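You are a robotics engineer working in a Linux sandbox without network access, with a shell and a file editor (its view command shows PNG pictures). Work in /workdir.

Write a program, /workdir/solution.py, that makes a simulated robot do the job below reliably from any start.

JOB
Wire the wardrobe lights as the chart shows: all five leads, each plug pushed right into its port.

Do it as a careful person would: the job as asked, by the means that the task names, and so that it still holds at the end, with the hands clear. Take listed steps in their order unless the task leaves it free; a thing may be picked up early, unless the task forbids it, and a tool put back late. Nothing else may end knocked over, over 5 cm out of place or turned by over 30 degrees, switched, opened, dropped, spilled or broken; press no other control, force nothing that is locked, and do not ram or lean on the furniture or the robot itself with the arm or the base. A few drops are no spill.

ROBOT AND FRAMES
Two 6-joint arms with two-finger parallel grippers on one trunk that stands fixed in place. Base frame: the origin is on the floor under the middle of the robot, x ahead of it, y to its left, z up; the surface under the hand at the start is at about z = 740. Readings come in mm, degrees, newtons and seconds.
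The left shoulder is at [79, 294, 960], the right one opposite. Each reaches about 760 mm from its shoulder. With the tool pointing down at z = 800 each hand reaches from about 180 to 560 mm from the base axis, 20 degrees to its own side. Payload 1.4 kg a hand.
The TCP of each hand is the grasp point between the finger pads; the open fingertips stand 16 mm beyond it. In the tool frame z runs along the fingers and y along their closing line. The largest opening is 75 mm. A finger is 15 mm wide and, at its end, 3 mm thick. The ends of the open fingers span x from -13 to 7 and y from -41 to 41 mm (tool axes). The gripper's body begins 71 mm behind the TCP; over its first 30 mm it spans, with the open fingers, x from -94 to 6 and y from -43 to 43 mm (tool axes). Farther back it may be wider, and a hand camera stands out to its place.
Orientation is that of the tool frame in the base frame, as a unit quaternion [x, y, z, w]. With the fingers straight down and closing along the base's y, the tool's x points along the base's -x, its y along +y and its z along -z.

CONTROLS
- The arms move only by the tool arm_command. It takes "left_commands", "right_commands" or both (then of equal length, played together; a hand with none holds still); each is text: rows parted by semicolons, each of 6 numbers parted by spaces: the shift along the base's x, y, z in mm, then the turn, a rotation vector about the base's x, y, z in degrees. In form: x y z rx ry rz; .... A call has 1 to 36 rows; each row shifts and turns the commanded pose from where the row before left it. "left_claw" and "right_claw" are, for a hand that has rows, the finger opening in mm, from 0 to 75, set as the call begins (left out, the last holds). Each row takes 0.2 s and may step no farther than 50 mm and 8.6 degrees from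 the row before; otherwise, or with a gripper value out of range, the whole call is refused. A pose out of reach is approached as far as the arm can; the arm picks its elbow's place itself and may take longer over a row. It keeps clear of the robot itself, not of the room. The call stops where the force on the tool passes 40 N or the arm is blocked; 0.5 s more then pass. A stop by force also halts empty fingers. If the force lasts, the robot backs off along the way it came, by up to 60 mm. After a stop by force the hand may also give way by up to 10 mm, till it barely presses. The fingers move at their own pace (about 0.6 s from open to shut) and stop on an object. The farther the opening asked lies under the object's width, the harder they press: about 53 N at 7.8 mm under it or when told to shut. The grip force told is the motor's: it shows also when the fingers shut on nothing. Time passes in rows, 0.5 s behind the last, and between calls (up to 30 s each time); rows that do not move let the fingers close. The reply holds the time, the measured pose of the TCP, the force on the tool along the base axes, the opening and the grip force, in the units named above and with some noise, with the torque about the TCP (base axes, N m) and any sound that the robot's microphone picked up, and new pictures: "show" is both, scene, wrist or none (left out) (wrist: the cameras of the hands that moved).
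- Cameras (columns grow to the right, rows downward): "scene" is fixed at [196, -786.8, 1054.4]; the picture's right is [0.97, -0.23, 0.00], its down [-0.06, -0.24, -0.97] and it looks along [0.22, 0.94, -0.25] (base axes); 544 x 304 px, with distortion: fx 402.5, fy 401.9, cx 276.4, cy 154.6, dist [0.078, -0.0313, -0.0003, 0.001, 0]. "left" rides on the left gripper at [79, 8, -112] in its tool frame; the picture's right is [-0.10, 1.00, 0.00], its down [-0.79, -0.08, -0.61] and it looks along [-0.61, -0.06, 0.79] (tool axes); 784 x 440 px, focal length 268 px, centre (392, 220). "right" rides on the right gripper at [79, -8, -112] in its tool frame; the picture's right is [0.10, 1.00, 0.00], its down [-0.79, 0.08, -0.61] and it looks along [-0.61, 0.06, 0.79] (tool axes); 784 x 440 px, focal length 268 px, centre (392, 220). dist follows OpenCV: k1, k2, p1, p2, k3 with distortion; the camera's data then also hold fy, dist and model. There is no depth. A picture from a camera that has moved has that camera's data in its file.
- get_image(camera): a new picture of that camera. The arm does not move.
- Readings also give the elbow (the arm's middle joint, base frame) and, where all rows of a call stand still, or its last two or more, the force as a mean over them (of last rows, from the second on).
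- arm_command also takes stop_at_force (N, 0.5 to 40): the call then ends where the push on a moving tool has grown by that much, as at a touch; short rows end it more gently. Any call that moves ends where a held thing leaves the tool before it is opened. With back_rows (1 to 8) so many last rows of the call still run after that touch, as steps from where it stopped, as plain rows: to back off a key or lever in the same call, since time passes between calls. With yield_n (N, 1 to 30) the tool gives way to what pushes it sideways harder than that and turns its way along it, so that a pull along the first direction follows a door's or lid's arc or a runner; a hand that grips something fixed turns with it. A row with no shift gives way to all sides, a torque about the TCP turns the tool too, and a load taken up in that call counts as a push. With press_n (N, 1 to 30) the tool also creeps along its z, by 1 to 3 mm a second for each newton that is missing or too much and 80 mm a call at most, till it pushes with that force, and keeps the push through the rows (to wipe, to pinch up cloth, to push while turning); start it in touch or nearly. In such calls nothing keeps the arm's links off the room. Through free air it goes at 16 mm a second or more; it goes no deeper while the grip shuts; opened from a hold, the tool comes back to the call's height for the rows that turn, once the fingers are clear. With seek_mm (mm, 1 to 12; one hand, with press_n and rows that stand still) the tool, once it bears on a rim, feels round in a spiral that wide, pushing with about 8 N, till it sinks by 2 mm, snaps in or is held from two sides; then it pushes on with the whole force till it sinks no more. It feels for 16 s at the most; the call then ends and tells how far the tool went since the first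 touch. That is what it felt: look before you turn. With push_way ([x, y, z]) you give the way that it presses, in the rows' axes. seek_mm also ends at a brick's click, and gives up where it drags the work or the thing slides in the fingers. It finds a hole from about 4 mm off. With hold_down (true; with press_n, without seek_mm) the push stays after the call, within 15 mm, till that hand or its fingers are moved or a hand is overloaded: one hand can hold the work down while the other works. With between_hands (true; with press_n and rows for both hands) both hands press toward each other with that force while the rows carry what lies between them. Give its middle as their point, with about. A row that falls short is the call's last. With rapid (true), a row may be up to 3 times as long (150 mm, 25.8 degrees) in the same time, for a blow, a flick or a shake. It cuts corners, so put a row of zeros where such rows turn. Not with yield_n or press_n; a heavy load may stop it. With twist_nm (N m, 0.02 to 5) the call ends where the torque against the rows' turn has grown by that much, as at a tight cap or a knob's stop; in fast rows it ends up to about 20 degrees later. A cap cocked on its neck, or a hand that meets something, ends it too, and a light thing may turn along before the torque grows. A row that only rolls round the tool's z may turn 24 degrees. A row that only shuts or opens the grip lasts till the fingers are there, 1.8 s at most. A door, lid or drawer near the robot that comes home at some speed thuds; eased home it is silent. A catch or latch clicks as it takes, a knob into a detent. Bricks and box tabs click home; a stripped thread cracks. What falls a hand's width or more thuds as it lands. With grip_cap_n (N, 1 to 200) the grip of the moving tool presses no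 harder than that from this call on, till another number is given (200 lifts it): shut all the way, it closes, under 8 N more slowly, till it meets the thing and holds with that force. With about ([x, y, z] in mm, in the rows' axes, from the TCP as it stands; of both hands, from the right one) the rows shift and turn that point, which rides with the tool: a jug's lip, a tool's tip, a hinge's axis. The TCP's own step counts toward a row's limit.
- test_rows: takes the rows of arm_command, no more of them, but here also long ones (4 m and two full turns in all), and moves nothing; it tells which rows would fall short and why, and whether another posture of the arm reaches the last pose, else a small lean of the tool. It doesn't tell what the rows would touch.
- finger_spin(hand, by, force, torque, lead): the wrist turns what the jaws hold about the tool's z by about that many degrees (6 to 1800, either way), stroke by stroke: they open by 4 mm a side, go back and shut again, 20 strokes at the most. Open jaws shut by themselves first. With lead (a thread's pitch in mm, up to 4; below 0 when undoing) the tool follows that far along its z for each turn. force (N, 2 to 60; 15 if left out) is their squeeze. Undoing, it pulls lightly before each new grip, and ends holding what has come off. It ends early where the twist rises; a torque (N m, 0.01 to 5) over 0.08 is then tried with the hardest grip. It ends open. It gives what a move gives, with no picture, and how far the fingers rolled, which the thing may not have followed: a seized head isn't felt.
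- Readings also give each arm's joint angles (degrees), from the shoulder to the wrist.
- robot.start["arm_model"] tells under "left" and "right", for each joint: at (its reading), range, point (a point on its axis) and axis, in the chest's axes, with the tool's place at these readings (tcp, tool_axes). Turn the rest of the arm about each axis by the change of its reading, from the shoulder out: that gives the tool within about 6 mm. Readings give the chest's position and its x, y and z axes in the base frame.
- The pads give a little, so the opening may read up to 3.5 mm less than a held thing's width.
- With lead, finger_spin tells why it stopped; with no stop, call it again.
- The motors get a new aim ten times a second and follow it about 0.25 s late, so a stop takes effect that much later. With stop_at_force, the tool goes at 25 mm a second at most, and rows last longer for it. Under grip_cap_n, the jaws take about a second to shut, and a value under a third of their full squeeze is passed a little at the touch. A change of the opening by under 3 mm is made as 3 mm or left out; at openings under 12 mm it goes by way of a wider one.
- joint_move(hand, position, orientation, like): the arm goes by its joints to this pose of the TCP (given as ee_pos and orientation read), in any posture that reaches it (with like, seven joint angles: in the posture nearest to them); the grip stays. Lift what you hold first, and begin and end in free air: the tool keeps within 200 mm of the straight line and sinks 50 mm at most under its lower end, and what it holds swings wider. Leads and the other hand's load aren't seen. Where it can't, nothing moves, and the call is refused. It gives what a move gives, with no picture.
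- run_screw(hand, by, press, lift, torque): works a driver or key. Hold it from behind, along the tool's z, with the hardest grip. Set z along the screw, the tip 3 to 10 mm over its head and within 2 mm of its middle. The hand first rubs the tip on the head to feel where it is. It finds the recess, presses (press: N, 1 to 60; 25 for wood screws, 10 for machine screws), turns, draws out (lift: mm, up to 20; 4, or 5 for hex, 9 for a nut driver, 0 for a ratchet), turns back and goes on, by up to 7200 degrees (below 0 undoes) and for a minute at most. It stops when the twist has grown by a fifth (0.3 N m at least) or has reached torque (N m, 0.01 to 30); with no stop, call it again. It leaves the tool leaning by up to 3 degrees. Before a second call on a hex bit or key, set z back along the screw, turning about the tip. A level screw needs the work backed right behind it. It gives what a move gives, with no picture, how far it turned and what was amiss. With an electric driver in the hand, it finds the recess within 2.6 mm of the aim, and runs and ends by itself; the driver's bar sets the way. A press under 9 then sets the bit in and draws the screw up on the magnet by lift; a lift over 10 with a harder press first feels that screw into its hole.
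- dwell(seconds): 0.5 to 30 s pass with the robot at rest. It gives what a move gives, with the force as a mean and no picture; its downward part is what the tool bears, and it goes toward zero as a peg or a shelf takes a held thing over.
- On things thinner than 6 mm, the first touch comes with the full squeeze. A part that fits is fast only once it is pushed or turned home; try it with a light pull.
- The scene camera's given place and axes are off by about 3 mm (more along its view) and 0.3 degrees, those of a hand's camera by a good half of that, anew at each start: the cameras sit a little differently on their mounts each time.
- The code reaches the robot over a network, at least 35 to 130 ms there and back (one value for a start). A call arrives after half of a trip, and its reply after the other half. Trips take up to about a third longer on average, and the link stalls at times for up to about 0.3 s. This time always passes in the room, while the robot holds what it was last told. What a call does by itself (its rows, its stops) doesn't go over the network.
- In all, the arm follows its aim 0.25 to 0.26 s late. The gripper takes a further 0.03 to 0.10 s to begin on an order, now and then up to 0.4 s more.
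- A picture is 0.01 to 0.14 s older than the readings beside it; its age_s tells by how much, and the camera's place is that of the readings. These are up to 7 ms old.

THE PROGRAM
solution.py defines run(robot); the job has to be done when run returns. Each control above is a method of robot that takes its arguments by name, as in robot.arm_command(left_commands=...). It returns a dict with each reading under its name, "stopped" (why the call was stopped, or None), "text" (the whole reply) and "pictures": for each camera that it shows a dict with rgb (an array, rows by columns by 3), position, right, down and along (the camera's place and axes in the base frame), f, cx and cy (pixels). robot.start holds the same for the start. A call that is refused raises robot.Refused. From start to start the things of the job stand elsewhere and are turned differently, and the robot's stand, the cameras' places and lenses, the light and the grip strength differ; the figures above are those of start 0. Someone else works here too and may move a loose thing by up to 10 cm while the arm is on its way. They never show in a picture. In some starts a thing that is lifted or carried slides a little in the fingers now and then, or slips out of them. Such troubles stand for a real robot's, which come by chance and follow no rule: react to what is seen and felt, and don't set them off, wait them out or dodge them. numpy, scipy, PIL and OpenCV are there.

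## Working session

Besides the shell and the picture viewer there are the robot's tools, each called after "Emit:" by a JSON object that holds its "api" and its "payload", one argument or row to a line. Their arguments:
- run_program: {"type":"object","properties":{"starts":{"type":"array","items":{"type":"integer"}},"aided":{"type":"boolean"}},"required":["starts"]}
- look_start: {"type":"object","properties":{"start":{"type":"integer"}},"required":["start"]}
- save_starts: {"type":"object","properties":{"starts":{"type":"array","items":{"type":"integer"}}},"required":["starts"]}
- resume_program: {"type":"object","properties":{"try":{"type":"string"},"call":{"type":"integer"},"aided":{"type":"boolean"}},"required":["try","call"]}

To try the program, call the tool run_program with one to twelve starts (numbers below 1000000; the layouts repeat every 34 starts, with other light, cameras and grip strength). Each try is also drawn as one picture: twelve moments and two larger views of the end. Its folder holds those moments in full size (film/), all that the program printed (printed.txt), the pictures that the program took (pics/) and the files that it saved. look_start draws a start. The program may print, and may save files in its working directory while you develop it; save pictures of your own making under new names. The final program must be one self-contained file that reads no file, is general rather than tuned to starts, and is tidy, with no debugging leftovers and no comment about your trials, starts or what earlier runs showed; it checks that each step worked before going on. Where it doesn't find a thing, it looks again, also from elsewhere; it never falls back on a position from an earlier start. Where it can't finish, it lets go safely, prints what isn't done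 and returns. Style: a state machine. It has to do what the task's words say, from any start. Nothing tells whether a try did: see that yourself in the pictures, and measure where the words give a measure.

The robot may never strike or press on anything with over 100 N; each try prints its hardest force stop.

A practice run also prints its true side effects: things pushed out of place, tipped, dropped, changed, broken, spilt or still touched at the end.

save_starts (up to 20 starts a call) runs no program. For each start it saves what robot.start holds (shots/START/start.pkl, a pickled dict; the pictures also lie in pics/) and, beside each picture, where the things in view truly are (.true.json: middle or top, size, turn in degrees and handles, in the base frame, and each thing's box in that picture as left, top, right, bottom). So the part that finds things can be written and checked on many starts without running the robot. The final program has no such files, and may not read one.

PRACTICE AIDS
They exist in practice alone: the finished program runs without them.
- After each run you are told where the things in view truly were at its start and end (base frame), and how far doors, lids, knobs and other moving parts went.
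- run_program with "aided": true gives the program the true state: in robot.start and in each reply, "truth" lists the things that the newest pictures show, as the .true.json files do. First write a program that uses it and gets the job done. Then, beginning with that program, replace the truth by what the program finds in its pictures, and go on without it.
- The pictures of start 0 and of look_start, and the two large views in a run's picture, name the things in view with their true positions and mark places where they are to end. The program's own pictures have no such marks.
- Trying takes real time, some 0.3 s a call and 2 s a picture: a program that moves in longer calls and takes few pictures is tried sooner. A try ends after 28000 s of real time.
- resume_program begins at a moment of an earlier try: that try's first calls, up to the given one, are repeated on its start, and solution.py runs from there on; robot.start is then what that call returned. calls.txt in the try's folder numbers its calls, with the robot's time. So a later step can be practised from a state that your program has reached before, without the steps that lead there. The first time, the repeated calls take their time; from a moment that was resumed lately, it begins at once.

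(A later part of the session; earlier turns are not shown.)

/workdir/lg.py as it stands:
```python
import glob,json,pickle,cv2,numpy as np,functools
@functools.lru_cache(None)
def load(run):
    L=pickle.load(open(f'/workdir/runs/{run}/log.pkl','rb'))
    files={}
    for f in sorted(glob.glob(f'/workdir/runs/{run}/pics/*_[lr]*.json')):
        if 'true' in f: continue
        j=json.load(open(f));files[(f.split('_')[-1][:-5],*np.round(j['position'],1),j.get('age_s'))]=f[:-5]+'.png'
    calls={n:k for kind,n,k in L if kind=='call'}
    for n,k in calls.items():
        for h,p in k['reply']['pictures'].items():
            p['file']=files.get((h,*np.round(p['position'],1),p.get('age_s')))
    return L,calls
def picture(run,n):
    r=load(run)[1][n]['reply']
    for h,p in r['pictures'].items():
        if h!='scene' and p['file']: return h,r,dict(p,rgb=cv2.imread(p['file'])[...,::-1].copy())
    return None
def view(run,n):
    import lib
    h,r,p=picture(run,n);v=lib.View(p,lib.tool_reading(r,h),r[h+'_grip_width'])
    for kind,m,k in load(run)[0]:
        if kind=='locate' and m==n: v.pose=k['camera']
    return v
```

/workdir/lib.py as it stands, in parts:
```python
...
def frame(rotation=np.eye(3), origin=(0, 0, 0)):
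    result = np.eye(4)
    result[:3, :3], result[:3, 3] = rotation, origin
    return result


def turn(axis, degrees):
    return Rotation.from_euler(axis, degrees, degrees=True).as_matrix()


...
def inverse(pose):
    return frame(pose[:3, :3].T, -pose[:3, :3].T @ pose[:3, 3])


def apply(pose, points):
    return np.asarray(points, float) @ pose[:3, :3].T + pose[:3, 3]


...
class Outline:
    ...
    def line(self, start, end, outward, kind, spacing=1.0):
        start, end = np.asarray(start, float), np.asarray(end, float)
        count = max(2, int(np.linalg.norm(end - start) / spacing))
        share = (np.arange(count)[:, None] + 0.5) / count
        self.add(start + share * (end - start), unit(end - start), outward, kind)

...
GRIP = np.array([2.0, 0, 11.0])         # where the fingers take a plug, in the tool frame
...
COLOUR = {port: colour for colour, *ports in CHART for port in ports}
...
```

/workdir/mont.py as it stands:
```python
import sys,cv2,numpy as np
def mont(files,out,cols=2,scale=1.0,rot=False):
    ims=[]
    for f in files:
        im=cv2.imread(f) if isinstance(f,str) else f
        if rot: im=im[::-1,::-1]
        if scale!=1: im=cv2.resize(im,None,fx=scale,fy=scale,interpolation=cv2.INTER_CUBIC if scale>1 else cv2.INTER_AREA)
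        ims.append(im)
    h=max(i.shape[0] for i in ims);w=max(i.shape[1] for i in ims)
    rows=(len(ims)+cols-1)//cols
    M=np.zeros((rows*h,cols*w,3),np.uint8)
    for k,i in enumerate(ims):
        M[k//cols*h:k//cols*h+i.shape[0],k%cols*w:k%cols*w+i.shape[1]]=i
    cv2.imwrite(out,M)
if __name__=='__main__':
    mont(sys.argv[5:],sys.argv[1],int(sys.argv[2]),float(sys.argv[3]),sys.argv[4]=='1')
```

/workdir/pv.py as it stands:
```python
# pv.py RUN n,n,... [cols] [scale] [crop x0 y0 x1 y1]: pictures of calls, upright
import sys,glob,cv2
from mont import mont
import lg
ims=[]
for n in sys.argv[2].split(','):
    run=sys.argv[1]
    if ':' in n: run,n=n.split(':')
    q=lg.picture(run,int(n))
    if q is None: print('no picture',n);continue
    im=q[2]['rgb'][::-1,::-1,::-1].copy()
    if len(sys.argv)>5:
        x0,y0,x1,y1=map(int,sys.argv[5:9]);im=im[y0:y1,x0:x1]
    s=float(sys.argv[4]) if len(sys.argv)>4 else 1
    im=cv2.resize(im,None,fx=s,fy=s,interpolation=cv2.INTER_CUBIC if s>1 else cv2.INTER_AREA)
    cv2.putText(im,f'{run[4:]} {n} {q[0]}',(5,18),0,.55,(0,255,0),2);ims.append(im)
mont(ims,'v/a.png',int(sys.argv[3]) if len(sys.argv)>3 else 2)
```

```bash
cd /workdir; python3 - <<'E'
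import pickle
L=pickle.load(open('runs/013_start4/log.pkl','rb'))
for kind,n,k in L:
    if kind=='call' and n in(76,49):
        print(n,k['args']);print(k['reply']['text'])
E
```

```text
49 {'show': 'none', 'left_commands': '0.051 0.059 -7.618 0.020 -0.020 -0.131;-0.131 0.125 -7.574 0.020 -0.020 -0.131;-16.203 4.756 -12.150 1.975 2.872 0.206;16.203 -4.756 12.150 -1.975 -2.872 -0.206;13.810 -3.715 11.522 -1.654 -2.542 -0.227;-13.810 3.715 -11.522 1.654 2.542 0.227;-12.249 3.557 -9.315 1.489 2.181 0.161;12.249 -3.557 9.315 -1.489 -2.181 -0.161;10.493 -2.852 8.651 -1.259 -1.922 -0.168;-10.493 2.852 -8.651 1.259 1.922 0.168;-9.264 2.668 -7.120 1.124 1.655 0.125;9.264 -2.668 7.120 -1.124 -1.655 -0.125;7.967 -2.182 6.509 -0.957 -1.455 -0.125;-7.967 2.182 -6.509 0.957 1.455 0.125;-7.010 2.006 -5.430 0.850 1.256 0.097;7.010 -2.006 5.430 -0.850 -1.256 -0.097;6.046 -1.666 4.906 -0.727 -1.101 -0.093;-6.046 1.666 -4.906 0.727 1.101 0.093;-5.306 1.511 -4.135 0.642 0.952 0.074;5.306 -1.511 4.135 -0.642 -0.952 -0.074;4.586 -1.269 3.702 -0.552 -0.834 -0.070;-4.586 1.269 -3.702 0.552 0.834 0.070;0.000 0.000 0.000 0.000 0.000 0.000;0.000 0.000 0.000 0.000 0.000 0.000'}
t: 162.8
left_ee_pos: [383.0, 199.2, 770.4]
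left_orientation: [-0.362, 0.917, 0.068, 0.155]
left_force: [-0.3, -0.3, 0.5]
left_torque: [0.02, -0.02, -0.02]
left_grip_width: 24.0
left_gripper_force: 0.1
left_joint angles: [19.6, 28.1, 0.0, 120.5, 22.9, 107.6, 61.4]
left_elbow: [195.9, 252.0, 1193.0]
right_ee_pos: [285.4, -117.9, 958.2]
right_orientation: [0.002, 0.998, 0.014, 0.067]
right_force: [0.3, 0.3, 0.2]
right_torque: [0.02, -0.01, 0.04]
right_grip_width: 0.0
right_gripper_force: 35.6
right_joint angles: [35.7, 5.0, 0.0, 103.5, 64.3, 93.2, 35.7]
right_elbow: [95.0, -275.1, 1223.1]
left joints allow a turn about the tool's z of: [190.0, -50.0]
chest position: [0.0, 0.2, 959.9]
chest axes: [[1.0, 0.0, 0.0], [0.0, 1.0, 0.0], [0.0, 0.0, 1.0]]
stops so far: 1, the hardest at 40 N
stopped in row 4 (left hand): the force on the tool passed its limit at 40 N (the readings are from after the stop); the commanded pose is now the measured one
76 {'show': 'none', 'right_commands': '-16.519 -11.798 -16.847 -3.137 3.191 0.792;-16.718 -12.686 -15.371 -3.156 3.186 0.719;-16.836 -13.483 -13.849 -3.176 3.175 0.645;-16.872 -14.184 -12.291 -3.201 3.160 0.570;-16.829 -14.783 -10.707 -3.228 3.140 0.495;0.000 0.000 0.000 0.000 0.000 0.000;0.000 0.000 0.000 0.000 0.000 0.000'}
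t: 233.1
left_ee_pos: [394.9, 300.9, 794.4]
left_orientation: [-0.004, 0.987, -0.005, 0.162]
left_force: [-0.2, -0.4, -0.3]
left_mean force: [-1.77, 0.35, 0.48]
left_torque: [0.03, -0.03, 0.02]
left_grip_width: 9.6
left_gripper_force: 50.4
left_joint angles: [-0.5, 20.9, 0.0, 125.4, 15.1, 89.3, 0.0]
left_elbow: [174.1, 301.0, 1207.1]
right_ee_pos: [360.4, 154.7, 785.1]
right_orientation: [-0.457, 0.828, 0.148, 0.29]
right_force: [0.6, 0.0, 1.8]
right_mean force: [5.71, -0.2, 16.81]
right_torque: [-0.04, -0.02, -0.03]
right_grip_width: 0.0
right_gripper_force: 35.5
right_joint angles: [56.8, 48.4, 0.0, 87.3, 6.2, 90.7, -1.1]
right_elbow: [179.1, -118.0, 1135.0]
right joints allow a turn about the tool's z of: [120.0, -120.0]
chest position: [-0.1, 0.2, 959.9]
chest axes: [[1.0, 0.0, 0.0], [0.0, 1.0, 0.0], [0.0, 0.0, 1.0]]
stops so far: 3, the hardest at 40 N
stopped in row 7 (right hand): the arm was blocked (hand on something outside); the commanded pose is now the measured one
```

```bash
cd /workdir; python3 sm.py 013_start5 013_start7 013_start8 013_start9 013_start10 013_start11 013_start14 | sed -E 's/ R\([^)]*\)[0-9.]* B.*\|S/ ok/; s/STOP@[0-9]*brace\[[^]]*\]/BLK/; s/STOP@[0-9]*grasp\[[^]]*\]/G40/' | sed -E 's/BLK.*/BLK/' | cut -c1-260
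```

```text
##### 013_start5
 |S
3 SPLITTER 1: r g(-6.8 0.3 1.6)0.88 h0 e(85.7 -0.1 0.0) e(92.5 0.6 0.2) e(83.2 -1.1 2.6) e(92.7 0.4 0.1) 'snap' p(99.5 0.2 0.4) ok
25 SPLITTER IN: r g(-7.0 0.5 1.6)0.76 h1 e(83.8 -1.7 -0.7) e(93.1 0.4 -0.1) 'snap' p(99.3 0.2 -0.6) ok
45 SWITCH OUT: l G40 g(-6.7 0.9 -0.6)0.57 h43 e(83.8 0.6 -1.3) e(92.8 -0.1 -0.9) 'snap' p(99.7 0.2 -1.0) ok
65 DRIVER OUT: l g(-6.7 0.4 -0.6)0.69 h-0 e(83.2 1.2 -2.0) e(93.1 0.5 -0.5) 'snap' p(98.5 0.5 -0.0) ok
84 SWITCH IN: l g(-4.9 0.8 -1.0)0.80 h9 e(84.4 1.2 -1.7) e(89.1 0.5 -2.7) e(83.8 0.1 0.8) e(93.3 -0.0 0.2) 'snap' p(98.8 -0.1 0.3) ok
105 LIGHT 1: r g(-4.6 0.7 0.8)0.87 h19 SLIP@111(0.2 -0.0 2.7)0.80 e(84.3 -0.9 -0.9) e(92.7 0.2 0.0) 'snap' p(97.9 -0.1 -0.0) ok
125 SPLITTER 2: r g(-5.6 0.3 1.0)0.88 h0 e(83.0 0.1 -0.7) e(92.5 0.3 -0.3) e(83.1 -0.7 1.4) e(92.4 0.1 -0.3) e(84.1 0.0 -2.8) e(93.0 0.5 -0.8) SLIP@141(-0.1 -0.1 1.6)0.89 p(97.4 0.1 -0.5) p(97.5 -0.1 -0.4) p(97.3 0.4 -0.3) ok
153 LIGHT 3: r g(-5.0 0.6 1.9)0.70 h0 BLK
172 LIGHT 3: r g(-3.4 0.5 1.3)0.82 h5 SLIP@177(-0.4 -0.0 3.1)0.74 BLK
199 SPLITTER 2: r spot0.49@202 spot0.50@203 spot0.52@204 G40 <LET_GO@207> |S
211 SPLITTER 3: r g(-6.1 1.0 0.5)0.85 h34 e(83.4 -0.4 -1.0) e(92.0 0.1 0.1) e(83.6 -0.5 1.8) e(92.9 0.0 0.4) 'snap' p(98.4 -0.3 0.5) ok
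233 LIGHT 2: r g(-3.2 0.4 1.1)0.81 h-20 SLIP@238(0.6 -0.1 3.2)0.75 BLK
256 LIGHT 2: spot0.19@257 |S
260 SPLITTER 2: r <LET_GO@267> |S
272 SPLITTER 2: r G40 <LET_GO@280> |S
real 2332
##### 013_start7
 |S
3 SPLITTER 1: l g(-5.8 2.2 1.3)0.81 h-0 e(82.8 -0.2 -2.7) e(93.4 0.1 0.6) 'snap' p(99.6 0.4 0.6) ok
23 SPLITTER IN: l g(-3.3 2.0 1.6)0.76 h-0 e(84.0 0.0 -1.2) e(93.6 0.3 -0.3) 'snap' p(98.6 0.1 -0.4) ok
43 SWITCH OUT: l g(-5.3 1.8 2.4)0.56 h42 e(84.1 -1.7 0.9) e(93.9 0.6 -0.3) 'snap' p(99.9 0.6 -0.5) ok
62 DRIVER OUT: l G40 g(-7.2 1.9 1.4)0.80 h-0 BLK
91 SWITCH IN: l g(-9.9 2.2 0.8)0.75 h-32 BLK
111 DRIVER OUT: l g(-4.9 1.9 1.6)0.76 h9 BLK
130 LIGHT 1: r g(-6.8 0.7 -0.7)0.91 h24 e(83.2 -1.3 -0.9) e(93.4 0.0 0.0) 'snap' p(100.0 0.0 0.1) ok
151 SPLITTER 2: l g(-4.8 2.1 2.6)0.90 h2 e(84.7 0.4 -0.6) e(94.5 0.1 0.4) 'snap' p(99.8 0.5 -0.3) ok
171 LIGHT 3: r g(-6.7 0.7 0.1)0.78 h1 BLK
198 LIGHT 3: spot0.09@199 |S
202 SPLITTER 3: r g(-6.2 0.5 -0.5)0.87 h34 e(83.6 -2.0 -1.3) e(93.7 0.4 0.4) 'snap' p(99.2 0.2 0.6) ok
222 LIGHT 2: r g(-5.8 0.6 -0.8)0.86 h-18 e(84.0 0.2 -0.3) e(93.9 0.4 0.4) 'snap' p(100.2 0.5 0.3) ok
241 DRIVER OUT: l g(-5.9 1.6 1.7)0.71 h12 BLK
262 DRIVER OUT: l g(-5.5 1.8 3.1)0.67 h11 BLK
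real 2249
##### 013_start8
 |S
3 SPLITTER 1: r g(-7.4 -0.2 -0.8)0.81 h-0 e(83.8 -2.5 -1.7) e(95.1 0.3 -0.8) 'snap' p(100.3 0.4 -0.1) ok
23 SPLITTER IN: r g(-7.8 0.4 -1.4)0.54 h0 e(83.8 -0.7 -2.0) e(94.9 -0.1 0.1) 'snap' p(100.3 -0.5 0.2) ok
44 SWITCH OUT: l G40 g(-6.3 -0.7 -0.4)0.65 h44 e(83.7 1.9 -2.5) e(93.6 0.1 -0.7) 'snap' p(99.9 0.4 -0.8) ok
65 DRIVER OUT: l g(-7.0 -0.7 -0.4)0.62 h0 e(81.3 -1.3 -2.1) e(93.8 0.1 -0.5) 'snap' p(99.0 0.3 -0.2) ok
84 SWITCH IN: l g(-5.6 -0.7 0.0)0.79 h9 e(83.7 0.6 -1.0) e(94.3 -0.2 0.4) 'snap' p(99.9 -0.0 0.1) ok
103 LIGHT 1: r g(-6.0 0.1 -1.2)0.79 h19 e(83.8 0.9 -0.6) e(93.8 0.0 -0.4) 'snap' p(99.2 -0.1 -0.2) ok
123 SPLITTER 2: r g(-5.3 0.0 -0.6)0.90 h1 e(82.7 -0.9 -2.9) e(93.6 0.2 -0.5) 'snap' p(99.2 0.0 -0.7) ok
143 LIGHT 3: r g(-5.8 0.3 0.0)0.91 h0 BLK
166 LIGHT 3: r g(-6.9 -0.0 2.5)0.91 h16 BLK
193 SPLITTER 3: r g(-6.5 -0.3 -2.1)0.79 h55 e(80.9 1.0 -5.1) e(81.2 0.4 -3.8) e(84.7 0.1 -0.7) e(94.0 0.4 0.9) 'snap' p(99.6 0.7 0.8) ok
214 LIGHT 2: r g(-6.1 0.4 0.3)0.85 h-22 BLK
real 1968
##### 013_start9
 |S
3 SPLITTER 1: r g(-5.3 0.2 -0.7)0.79 h0 e(82.9 -2.0 -2.2) e(95.0 0.2 -0.2) 'snap' p(100.0 0.2 0.9) ok
23 SPLITTER IN: r g(-5.9 0.3 0.4)0.58 h1 e(86.2 -2.0 0.8) e(92.2 -0.0 -0.6) e(84.5 0.7 2.4) e(93.5 -0.2 0.2) 'snap' p(99.7 0.2 1.3) SLIP@38(-0.2 -0.0 -0.3)0.29 ok
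45 SWITCH OUT: l g(-6.0 -0.2 1.2)0.57 h44 e(83.3 -0.7 -1.6) e(94.0 0.0 -0.4) SLIP@56(0.4 -0.0 -0.5)0.26 'snap' p(99.9 0.2 0.2) SLIP@57(-0.1 -0.0 -0.4)0.24 ok
64 DRIVER OUT: l g(-6.2 -0.4 1.3)0.78 h-0 BLK
91 DRIVER OUT: l g(-5.0 -0.4 1.0)0.79 h-7 e(83.1 -2.2 -2.5) e(92.3 -0.1 0.1) e(84.3 -0.2 1.7) e(92.7 -0.1 0.4) 'snap' p(99.1 0.0 0.3) ok
112 SWITCH IN: l g(-4.1 -0.5 2.2)0.73 h8 e(84.3 -0.2 -0.3) e(92.1 -0.3 -0.3) e(85.4 0.4 2.8) e(94.1 -0.0 -0.7) 'snap' p(99.7 0.2 -0.2) ok
133 LIGHT 1: r spot0.49@136 g(-6.7 -0.2 -1.0)0.58 h22 BLK
155 SPLITTER 2: r g(-7.5 0.2 -0.9)0.63 h1 e(82.9 -3.7 -2.7) e(83.5 -0.0 1.3) e(92.6 0.3 -0.4) 'snap' p(99.5 0.3 1.3) ok
176 LIGHT 3: r g(-7.5 0.0 -0.9)0.67 h-1 BLK
202 SPLITTER 3: r g(-6.0 -0.2 -1.9)0.71 h58 e(85.2 -2.0 -0.1) SLIP@213(0.4 0.0 -1.6)0.58 e(93.4 -0.1 0.0) 'snap' p(99.7 0.2 0.5) ok
222 LIGHT 2: r MOVED@225grasp(-13 -5 -19)x1 g(-4.1 0.2 1.4)0.86 h-21 BLK
242 LIGHT 3: spot0.49@243 r spot0.37@244 |S
248 LIGHT 2: spot0.26@249 |S
252 LIGHT 3: r g(-4.5 0.9 0.5)0.32 h-28 <LET_GO@256> |S
261 LIGHT 3: spot0.50@262 r g(-5.1 -2.9 -1.6)0.33 h-29 <LET_GO@265> |S
270 LIGHT 2: spot0.18@271 |S
274 LIGHT 2: spot0.23@275 |S
278 LIGHT 3: spot0.52@279 r g(-4.8 1.0 -1.5)0.32 h-30 <LET_GO@282> |S
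real 2307
##### 013_start10
 |S
3 SPLITTER 1: l g(-7.3 -2.4 -2.3)0.84 h0 e(83.3 2.5 -1.2) e(93.5 0.3 -0.4) SLIP@15(-0.7 0.1 1.9)0.89 'snap' p(99.5 0.5 -0.1) ok
23 SPLITTER IN: l g(-6.3 -1.9 -0.6)0.69 h-0 BLK
44 SWITCH OUT: l g(-4.3 -0.9 -2.3)0.47 h44 SLIP@49(2.2 0.1 -0.8)0.58 e(83.1 -2.3 -1.6) SLIP@54(1.9 0.0 0.2)0.51 e(88.1 1.1 -2.5) SLIP@55(-0.8 -0.0 2.4)0.31 e(85.9 1.2 2.0) e(88.4 2.0 -2.4) e(83.5 0.3 -2.8) SLIP@58(2.3 0.0 0.0)0.48 e(91.2 -1.2 -0.5) SLIP@59(-0.
70 SWITCH OUT: spot0.45@71 |S
74 DRIVER OUT: l g(-7.4 -2.2 -1.4)0.79 h1 BLK
100 DRIVER OUT: MOVED@101approach(-38 -17 -118)(-17 36 -37)x2 spot0.00@101 |S
104 SWITCH IN: l g(-6.6 -1.4 -1.5)0.52 h69 SLIP@109(0.6 -0.0 4.1)0.71 e(82.8 -0.6 -2.3) SLIP@114(0.1 0.0 4.7)0.65 e(92.3 -0.3 -1.9) SLIP@115(0.2 0.1 5.2)0.74 e(84.1 -0.0 -0.1) SLIP@116(0.4 0.0 4.7)0.72 e(92.8 -0.2 1.9) SLIP@117(0.0 0.0 5.0)0.71 p(92.1 -0.3 1.8
131 SWITCH IN: spot0.01@132 |S
135 LIGHT 1: r g(-6.5 -2.1 -0.2)0.91 h26 e(83.8 -0.2 0.5) e(93.2 -0.3 -0.6) 'snap' p(100.1 -0.7 0.0) SLIP@149(-2.1 0.1 1.2)0.85 ok
156 SPLITTER 2: r g(-7.7 -2.7 -0.9)0.90 h3 e(83.2 -2.7 -2.4) e(90.4 1.8 4.7) e(85.8 -1.5 0.0) e(94.1 0.1 1.1) 'snap' p(99.3 0.1 0.9) ok
178 LIGHT 3: r g(-6.2 -2.7 0.3)0.90 h2 BLK
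198 LIGHT 3: r G40 g(-12.0 -2.3 -0.7)0.81 h8 BLK
225 SPLITTER 3: r g(-5.2 -1.6 -1.1)0.87 h60 e(80.9 21.0 -1.3) SLIP@235(-2.9 0.1 1.1)0.92 e(80.4 0.6 -5.4) SLIP@236(-2.2 0.2 1.3)0.92 e(85.0 0.7 1.1) SLIP@237(-1.9 0.2 0.9)0.92 e(93.9 -0.5 1.5) SLIP@238(-1.7 0.2 0.0)0.92 'snap' p(99.2 -0.6 1.0) SLIP@239(-1.8 0.
246 LIGHT 2: r g(-7.2 -2.5 -0.5)0.86 h-21 BLK
273 LIGHT 2: spot0.17@274 |S
277 SWITCH OUT: l g(-7.6 -1.4 -0.6)0.52 h40 e(84.9 1.2 -0.9) e(92.5 -0.9 -0.7) 'snap' p(99.5 -0.6 -0.7) ok
real 2616
##### 013_start11
 |S
3 SPLITTER 1: r g(-6.7 -0.3 -1.1)0.88 h0 e(82.3 -2.1 -3.5) e(83.1 -1.2 -3.6) e(84.3 -0.0 0.4) e(94.8 0.6 1.0) p(96.0 0.7 1.0) STOP@19push[row 7 (left hand): the arm was blo] PANEL(6 0 0)@21push p(96.7 0.5 2.6) SLIP@21(0.4 0.0 -2.9)0.91 STOP@22push[row 7 (left 
31 SPLITTER IN: r g(-6.6 0.1 -2.1)0.53 h1 e(80.7 -0.4 -3.1) e(86.1 1.0 1.5) e(93.9 0.9 -0.0) 'snap' p(99.2 0.4 -0.2) ok
53 SWITCH OUT: l g(-6.7 1.6 0.7)0.46 h45 BLK
76 DRIVER OUT: l g(-1.8 2.1 -0.2)0.80 h2 e(82.3 -2.4 -3.1) e(91.0 0.1 0.9) e(84.0 1.5 2.3) e(92.9 0.3 0.3) 'snap' p(98.3 -0.1 0.6) ok
97 SWITCH IN: l g(-5.7 2.0 1.8)0.76 h5 e(82.7 -0.3 -2.7) e(94.9 -0.2 0.2) 'snap' p(100.6 0.0 0.4) ok
116 SPLITTER 1: spot0.46@118 r spot0.45@119 spot0.47@120 spot0.46@121 G40 <LET_GO@124> |S
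129 LIGHT 1: r g(-6.4 -0.0 -1.4)0.88 h23 e(83.3 0.2 -1.1) e(88.7 -0.1 -2.7) e(81.8 -1.2 -0.2) e(86.0 -0.4 2.8) e(92.9 -0.0 2.6) SLIP@145(0.6 -0.1 -1.6)0.89 p(93.9 0.3 3.1) SLIP@146(0.8 -0.1 -2.3)0.90 STOP@147push[row 7 (left hand): the arm was blo] PANEL(12 -1
159 LIGHT 1: spot0.19@160 |S
163 SPLITTER 2: r g(-6.1 0.3 0.3)0.89 h1 e(82.7 0.1 -1.5) e(93.4 0.2 0.4) 'snap' p(99.1 -0.2 1.3) ok MOVED@182survey(28 5 -15)x1
183 LIGHT 3: r g(-6.8 -0.2 -0.4)0.88 h-2 BLK
211 SPLITTER 3: r g(-4.9 0.2 1.0)0.82 h3 e(84.2 1.2 1.1) e(94.1 -0.1 0.8) 'snap' p(99.5 0.2 2.1) SLIP@224(-0.0 -0.0 -2.0)0.91 ok MOVED@230survey(32 14 -15)x1
231 LIGHT 2: r g(-6.2 0.0 -1.3)0.85 h-24 BLK
261 LIGHT 1: r g(-3.5 0.2 5.0)0.83 h-18 <LET_GO@266> |S
271 LIGHT 1: r g(-5.9 0.1 -1.5)0.84 h-18 BLK
real 2480
##### 013_start14
 |S
3 SPLITTER 1: r g(-4.3 1.5 1.2)0.85 h-0 BLK
24 SPLITTER IN: r g(-6.9 1.9 1.4)0.65 h0 e(81.2 -2.2 -4.9) e(85.7 1.2 4.1) e(81.7 -0.9 -3.5) e(94.5 0.7 -0.3) 'snap' p(100.1 0.4 -0.5) ok
48 SWITCH OUT: l G40 g(-6.0 -2.4 2.3)0.45 h46 BLK
72 DRIVER OUT: l G40 g(-8.4 -1.9 1.6)0.81 h1 BLK
95 DRIVER OUT: l spot0.45@97 spot0.48@98 spot0.47@99 <LET_GO@101> |S
106 SWITCH IN: l g(-5.0 -2.1 2.3)0.76 h-0 e(80.6 -0.3 -3.9) e(83.0 -0.6 -1.6) e(93.0 0.3 0.5) 'snap' p(100.3 0.4 0.1) ok
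127 LIGHT 1: r g(-3.3 1.5 1.0)0.89 h24 BLK
150 SPLITTER 2: r g(-6.0 1.8 2.0)0.91 h1 e(82.2 1.7 -2.0) e(94.0 0.2 1.3) 'snap' p(99.3 -0.0 1.3) ok
170 LIGHT 3: r g(-2.5 1.7 5.5)0.86 h-0 <LET_GO@174> |S
179 LIGHT 3: r g(-3.0 1.8 1.6)0.76 h-1 BLK
202 SPLITTER 3: r g(-5.4 1.8 3.4)0.85 h-1 BLK
222 LIGHT 2: r G40 g(-8.8 1.6 1.3)0.57 h-21 SLIP@228(-0.4 0.0 2.3)0.86 BLK
246 DRIVER OUT: l g(-5.2 -2.1 3.0)0.82 h13 BLK
real 2196
```

```bash
cd /workdir; python3 pv.py 013_start4 102,103,108,110,111,013_start5:141,013_start5:142,013_start10:48,013_start10:54 3 3 310 130 480 290
```

```text
(no output)
```

View /workdir/v/a.png

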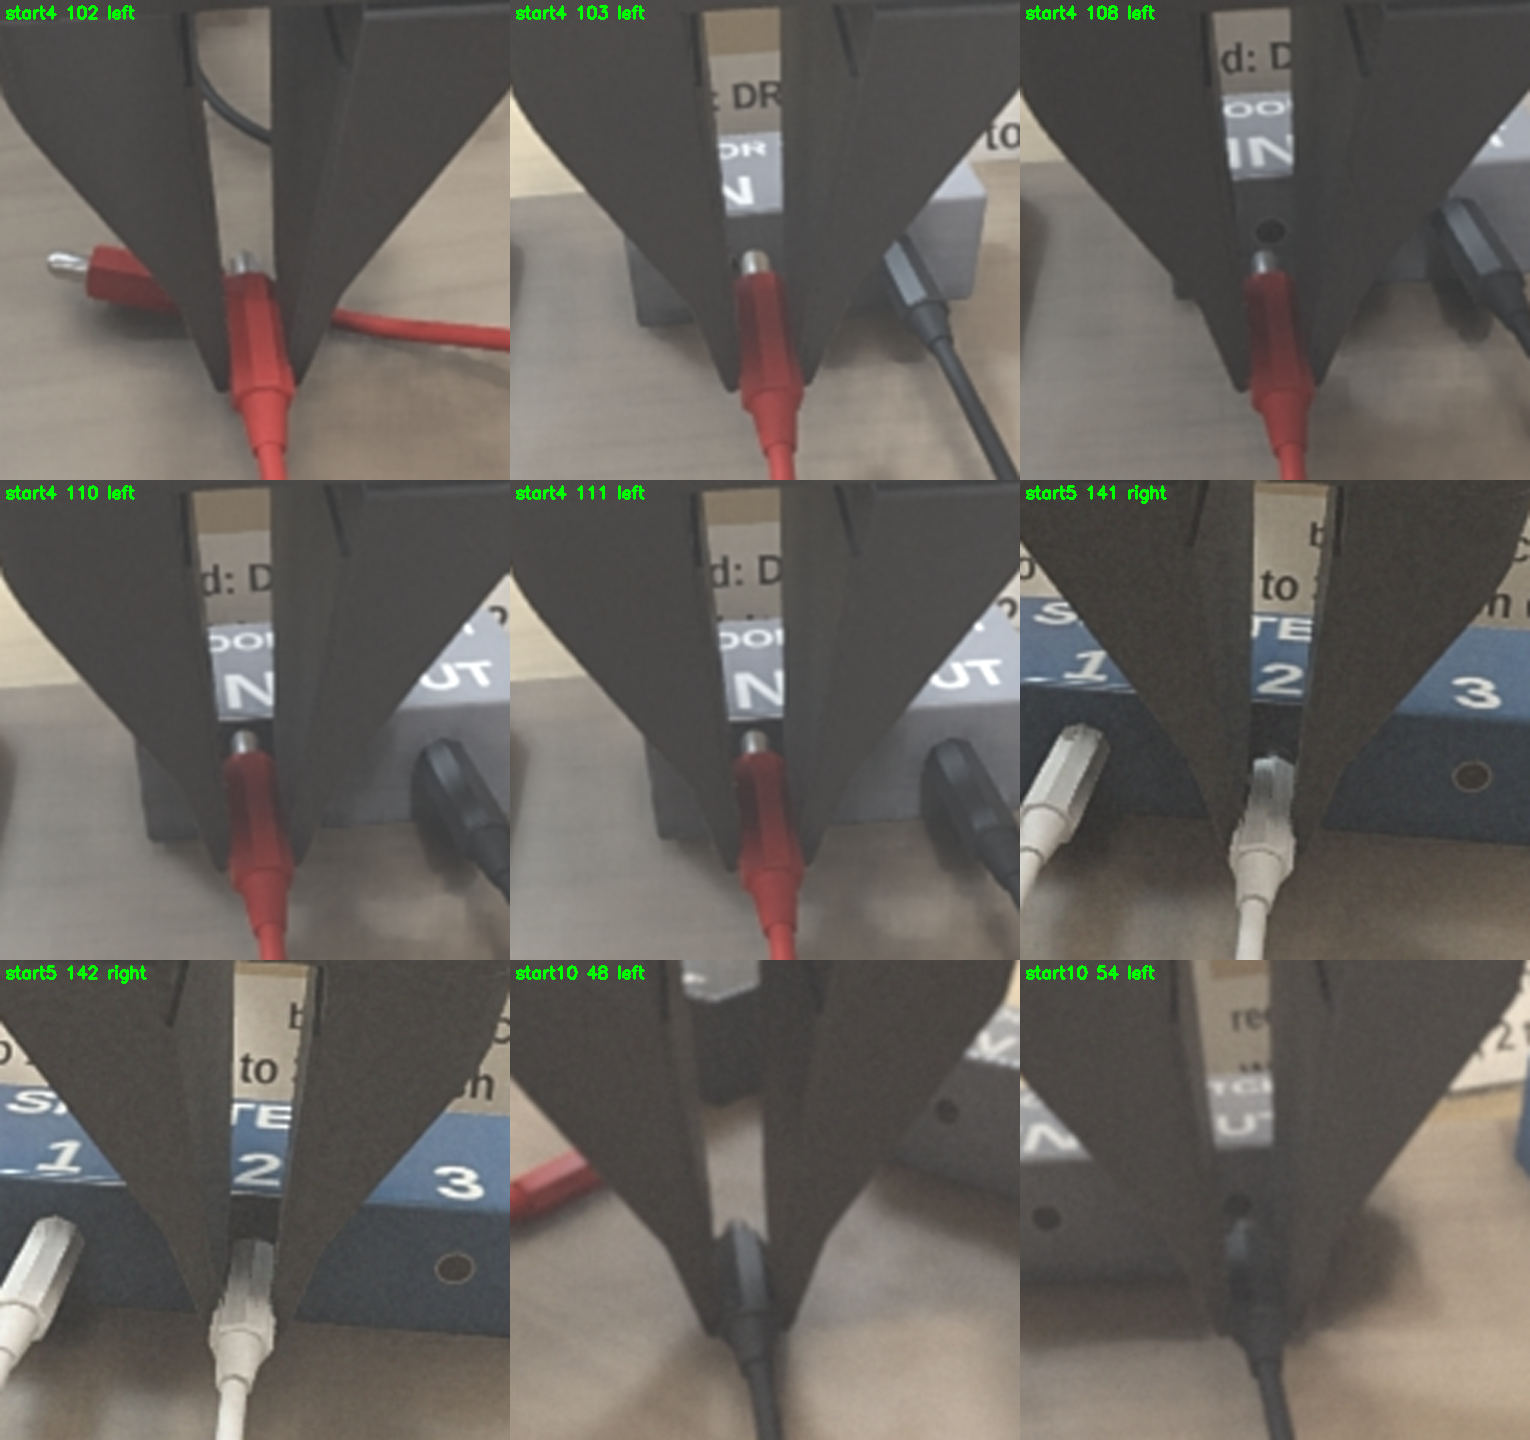

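```bash
cd /workdir; python3 - <<'E'
import pickle
L=pickle.load(open('runs/013_start4/log.pkl','rb'))
for kind,n,k in L:
    if kind=='call' and n in(102,103):
        for t in k['reply']['truth']:
            if 'red' in t['name'] or 'panel' in t['name']: print(n,t)
    if kind=='call' and n==103: print([t['name'] for t in k['reply']['truth']])
E
```

```text
102 {'name': 'red light lead', 'centre': [263.0, 156.0, 763.0], 'corners': [[227.0, 181.0, 754.0], [227.0, 136.0, 767.0], [315.0, 151.0, 758.0], [328.0, 171.0, 759.0]], 'top_z': 775.0}
102 {'name': 'red barrel plug', 'centre': [337.0, 189.0, 762.0], 'size': [11.0, 11.0, 45.0], 'yaw': 146.0, 'tilt': 98, 'foot_top_z': [751.0, 773.0]}
102 {'name': 'red barrel plug', 'centre': [312.0, 176.0, 763.0], 'size': [11.0, 11.0, 45.0], 'yaw': 75.0, 'tilt': 101, 'foot_top_z': [752.0, 773.0]}
102 {'name': 'wardrobe light panel', 'centre': [409.0, -16.0, 763.0], 'size': [800.0, 320.0, 47.0], 'yaw': -96.0, 'tilt': 0, 'foot_top_z': [740.0, 787.0]}
103 {'name': 'red light lead', 'centre': [365.0, 202.0, 774.0], 'corners': [[385.0, 229.0, 771.0], [319.0, 212.0, 781.0], [346.0, 155.0, 760.0], [452.0, 195.0, 784.0]], 'top_z': 784.0}
103 {'name': 'red barrel plug', 'centre': [385.0, 154.0, 761.0], 'size': [11.0, 11.0, 45.0], 'yaw': 93.0, 'tilt': 91, 'foot_top_z': [753.0, 769.0]}
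103 {'name': 'red barrel plug', 'centre': [472.0, 193.0, 788.0], 'size': [11.0, 11.0, 45.0], 'yaw': 82.0, 'tilt': 100, 'foot_top_z': [777.0, 798.0]}
103 {'name': 'wardrobe light panel', 'centre': [409.0, -16.0, 763.0], 'size': [800.0, 320.0, 47.0], 'yaw': -96.0, 'tilt': 0, 'foot_top_z': [740.0, 787.0]}
['red light lead', 'red barrel plug', 'red barrel plug', 'black light lead', 'black barrel plug', 'black barrel plug', 'white light lead', 'white barrel plug', 'white barrel plug', 'white light lead', 'white barrel plug', 'white barrel plug', 'white light lead', 'white barrel plug', 'white barrel plug', 'wardrobe light panel']
```

```bash
cd /workdir; cat > tr.py <<'E'
# true plug nearest to a panel-frame point
import numpy as np
from lib import *
def true_panel(reply):
    for t in reply.get('truth',[]):
        if 'panel' in t['name']:
            return frame(turn('z',t['yaw']+90),(*t['centre'][:2],755))
def true_plug(reply,point,colour=''):
    P=true_panel(reply)
    if P is None: return None
    best=None
    for t in reply['truth']:
        if 'plug' in t['name'] and colour in t['name']:
            c=apply(inverse(P),t['centre']);d=np.linalg.norm(c-point)
            if best is None or d<best[0]: best=(d,c,t['tilt']-90,t)
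    return best
def pitch(T): return np.degrees(np.arcsin(T[2,0]))
E
cat > t17.py <<'E'
import pickle,glob,sys,numpy as np
from tr import *
np.set_printoptions(suppress=True,linewidth=220,precision=1)
for d in sys.argv[1:]:
    L=pickle.load(open('runs/'+d+'/log.pkl','rb'));st='';line='';print('#',d)
    for i,(kind,n,k) in enumerate(L):
        if kind=='state':
            st=k['name']
            if st=='approach':
                if line: print(line[:200])
                port=k['port'];line=f'{n} {port[:3]}{port[-3:]}'
        if kind=='call' and 'truth' in k['reply']: r=k['reply']
        if kind=='spot' and st=='approach':
            b=true_plug(r,k['plug'][:3,3],COLOUR[port])
            if b: line+=f' lie{b[2]}'
        if kind=='grasped':
            b=true_plug(r,k['plug'][:3,3],COLOUR[port]);g=apply(inverse(k['held']),GRIP)
            if b: line+=f' G({g[0]:.0f},{g[2]:.0f}) g{b[2]}'
        if kind=='watch':
            b=true_plug(r,k['plug'][:3,3],COLOUR[port])
            fit=pitch(k['plug']@inverse(k['held'])@k['fitted'])-pitch(k['plug'])
            if b: line+=f" {st[0]}{b[2]-pitch(k['plug']):.0f}/{fit:.0f}"
    print(line[:200])
E
python3 t17.py 013_start5 013_start10 013_start11 013_start14
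```

```text
# 013_start5
3 SPLR 1 lie0 G(-7,2) g0 c-0/0 e-1/1 e-0/2 e0/1 e-0/1 p-0/-0
25 SPL IN lie0 G(-7,2) g1 c0/1 e1/-0 e-0/0 p-0/-1
45 SWIOUT lie0 G(-7,-1) g1 c0/0 e0/1 e2/0 p2/-0
65 DRIOUT lie0 G(-7,-1) g0 c0/-1 e0/-2 e2/0 p1/-1
84 SWI IN lie0 G(-5,-1) g0 c-0/0 e0/-0 e-0/-0 e2/0 e2/1 p2/1
105 LIGT 1 lie0 G(-5,1) g0 c-0/4 e0/0 e1/1 p1/1
125 SPLR 2 lie0 G(-6,1) g1 c1/1 e1/2 e1/2 e1/2 e1/2 e1/2 e2/3 p2/2 p2/2 p2/2
153 LIGT 3 lie0 G(-5,2) g0 c-0/-0 e0/1 e1/2
172 LIGT 3 lie0 G(-3,1) g1 c1/5 e1/2 e1/1 e1/2 p-3/-0 p-3/6 p-3/1
199 SPLR 2 lie1
211 SPLR 3 lie0 G(-6,0) g1 c2/1 e1/0 e1/2 e2/1 e2/2 p2/-0
233 LIGT 2 lie0 G(-3,1) g1 c1/6 e1/3 e0/3 e0/3 p-0/2
256 LIGT 2
260 SPLR 2 lie1
272 SPLR 2 lie1
# 013_start10
3 SPLR 1 lie0 G(-7,-2) g0 c-0/1 e0/1 e2/3 p2/2
23 SPL IN lie0 G(-6,-1) g2 c2/0 e1/-0 e4/0 p-3/-1
44 SWIOUT lie0 G(-4,-2) g0 c0/-0 e0/1 e0/5 e1/2 e0/3 e0/1 e3/5 e4/4 e4/1 e4/3 e5/1
70 SWIOUT lie0
74 DRIOUT lie0 G(-7,-1) g1 c1/0 e1/0 e3/2 p-27/0 p-37/-0 p-76/1
100 DRIOUT lie2
104 SWI IN lie8 G(-7,-1) g10 c11/7 e11/9 e11/10 e11/8 e11/9 p11/9 p8/7 p7/5
131 SWI IN lie0
135 LIGT 1 lie0 G(-7,-0) g1 c1/0 e1/0 e2/1 p1/0
156 SPLR 2 lie0 G(-8,-1) g0 c-1/0 e0/1 e-0/1 e-0/1 e-2/-0 p-2/-0
178 LIGT 3 lie0 G(-6,0) g-1 c-1/0 e-1/-0 e1/3
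198 LIGT 3 lie0 G(-12,-1) g0 c1/-2 e0/0 e1/2 p-19/-2 p-84/0 p-68/1
225 SPLR 3 lie0 G(-5,-1) g0 c0/-2 e1/-3 e1/-2 e1/-2 e-2/-2 p-2/-3
246 LIGT 2 lie0 G(-7,-0) g0 c0/0 e1/0 e1/-0 e-1/-1 e1/0 e1/0 e1/1 e1/0 e1/0 e3/2
273 LIGT 2 lie-1
277 SWIOUT lie0 G(-8,-1) g1 c2/1 e1/1 e3/3 p3/1
# 013_start11
3 SPLR 1 lie0 G(-7,-1) g0 c-1/1 e-0/1 e-1/1 e-1/1 e-3/-1 p-3/-1 p-7/-4 p-10/-7
31 SPL IN lie0 G(-7,-2) g1 c0/0 e1/1 e1/-1 e1/1 p1/1
53 SWIOUT lie0 G(-7,1) g0 c0/-2 e0/-1 e-1/-1 e1/-1 e3/-0 p-4/-3
76 DRIOUT lie0 G(-2,-0) g1 c1/-1 e0/0 e2/1 e2/-0 e3/1 p2/1
97 SWI IN lie0 G(-6,2) g1 c1/1 e1/-0 e-1/-0 p-2/-2
116 SPLR 1 lie5
129 LIGT 1 lie0 G(-6,-1) g0 c-0/0 e0/1 e-2/-1 e0/0 e1/0 e-4/-3 p-4/-3 p-10/-9 p-22/2
159 LIGT 1 lie3
163 SPLR 2 lie0 G(-6,0) g0 c0/1 e0/0 e1/2 p-1/-1
183 LIGT 3 lie0 G(-7,-0) g0 c-2/0 e-1/0 e3/4 p-10/-8 p-13/-11 p-14/1
211 SPLR 3 lie0 G(-5,1) g0 c-1/1 e0/1 e-1/-0 p-4/-3
231 LIGT 2 lie0 G(-6,-1) g0 c1/1 e0/1 e2/2 e2/2 e1/2 e4/2 p3/2 p3/3 p2/3
261 LIGT 1 lie-3 G(-4,5) g-2
271 LIGT 1 lie-2 G(-6,-1) g-1 c-2/-1 e-1/-1 e-1/-1 e-1/-1 e-3/-2 p-7/-5 p-11/-8
# 013_start14
3 SPLR 1 lie0 G(-4,1) g0 c0/1 e-1/0 e0/1 p-1/-0
24 SPL IN lie0 G(-7,1) g1 c1/1 e1/1 e1/0 e0/1 e-0/-1 p-1/-1
48 SWIOUT lie0 G(-6,2) g1 c2/0 e1/-0 e1/-0 e1/-1 p-2/-1
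72 DRIOUT lie0 G(-8,2) g0 c1/-1 e1/-0 e1/0 e0/-0 e1/-0 e0/-1
95 DRIOUT lie4
106 SWI IN lie0 G(-5,2) g0 c0/-0 e-0/-1 e0/-1 e0/-0 p1/-1
127 LIGT 1 lie0 G(-3,1) g1 c0/2 e1/2 e0/2 e-0/2 p-3/-1
150 SPLR 2 lie0 G(-6,2) g1 c0/1 e0/0 e-3/-1 p-3/-2
170 LIGT 3
179 LIGT 3 e0/1 e1/3 p-9/-7
202 SPLR 3 lie0 G(-5,3) g2 c2/2 e2/3 e6/6 p2/3
222 LIGT 2 lie0 G(-9,1) g2 c2/4 e2/3 e2/3 e2/3 p-10/-9
246 DRIOUT lie0 G(-5,3) g0 c-0/1 e1/1 e1/0 e-1/-0 p-8/-7 p-13/-11
```

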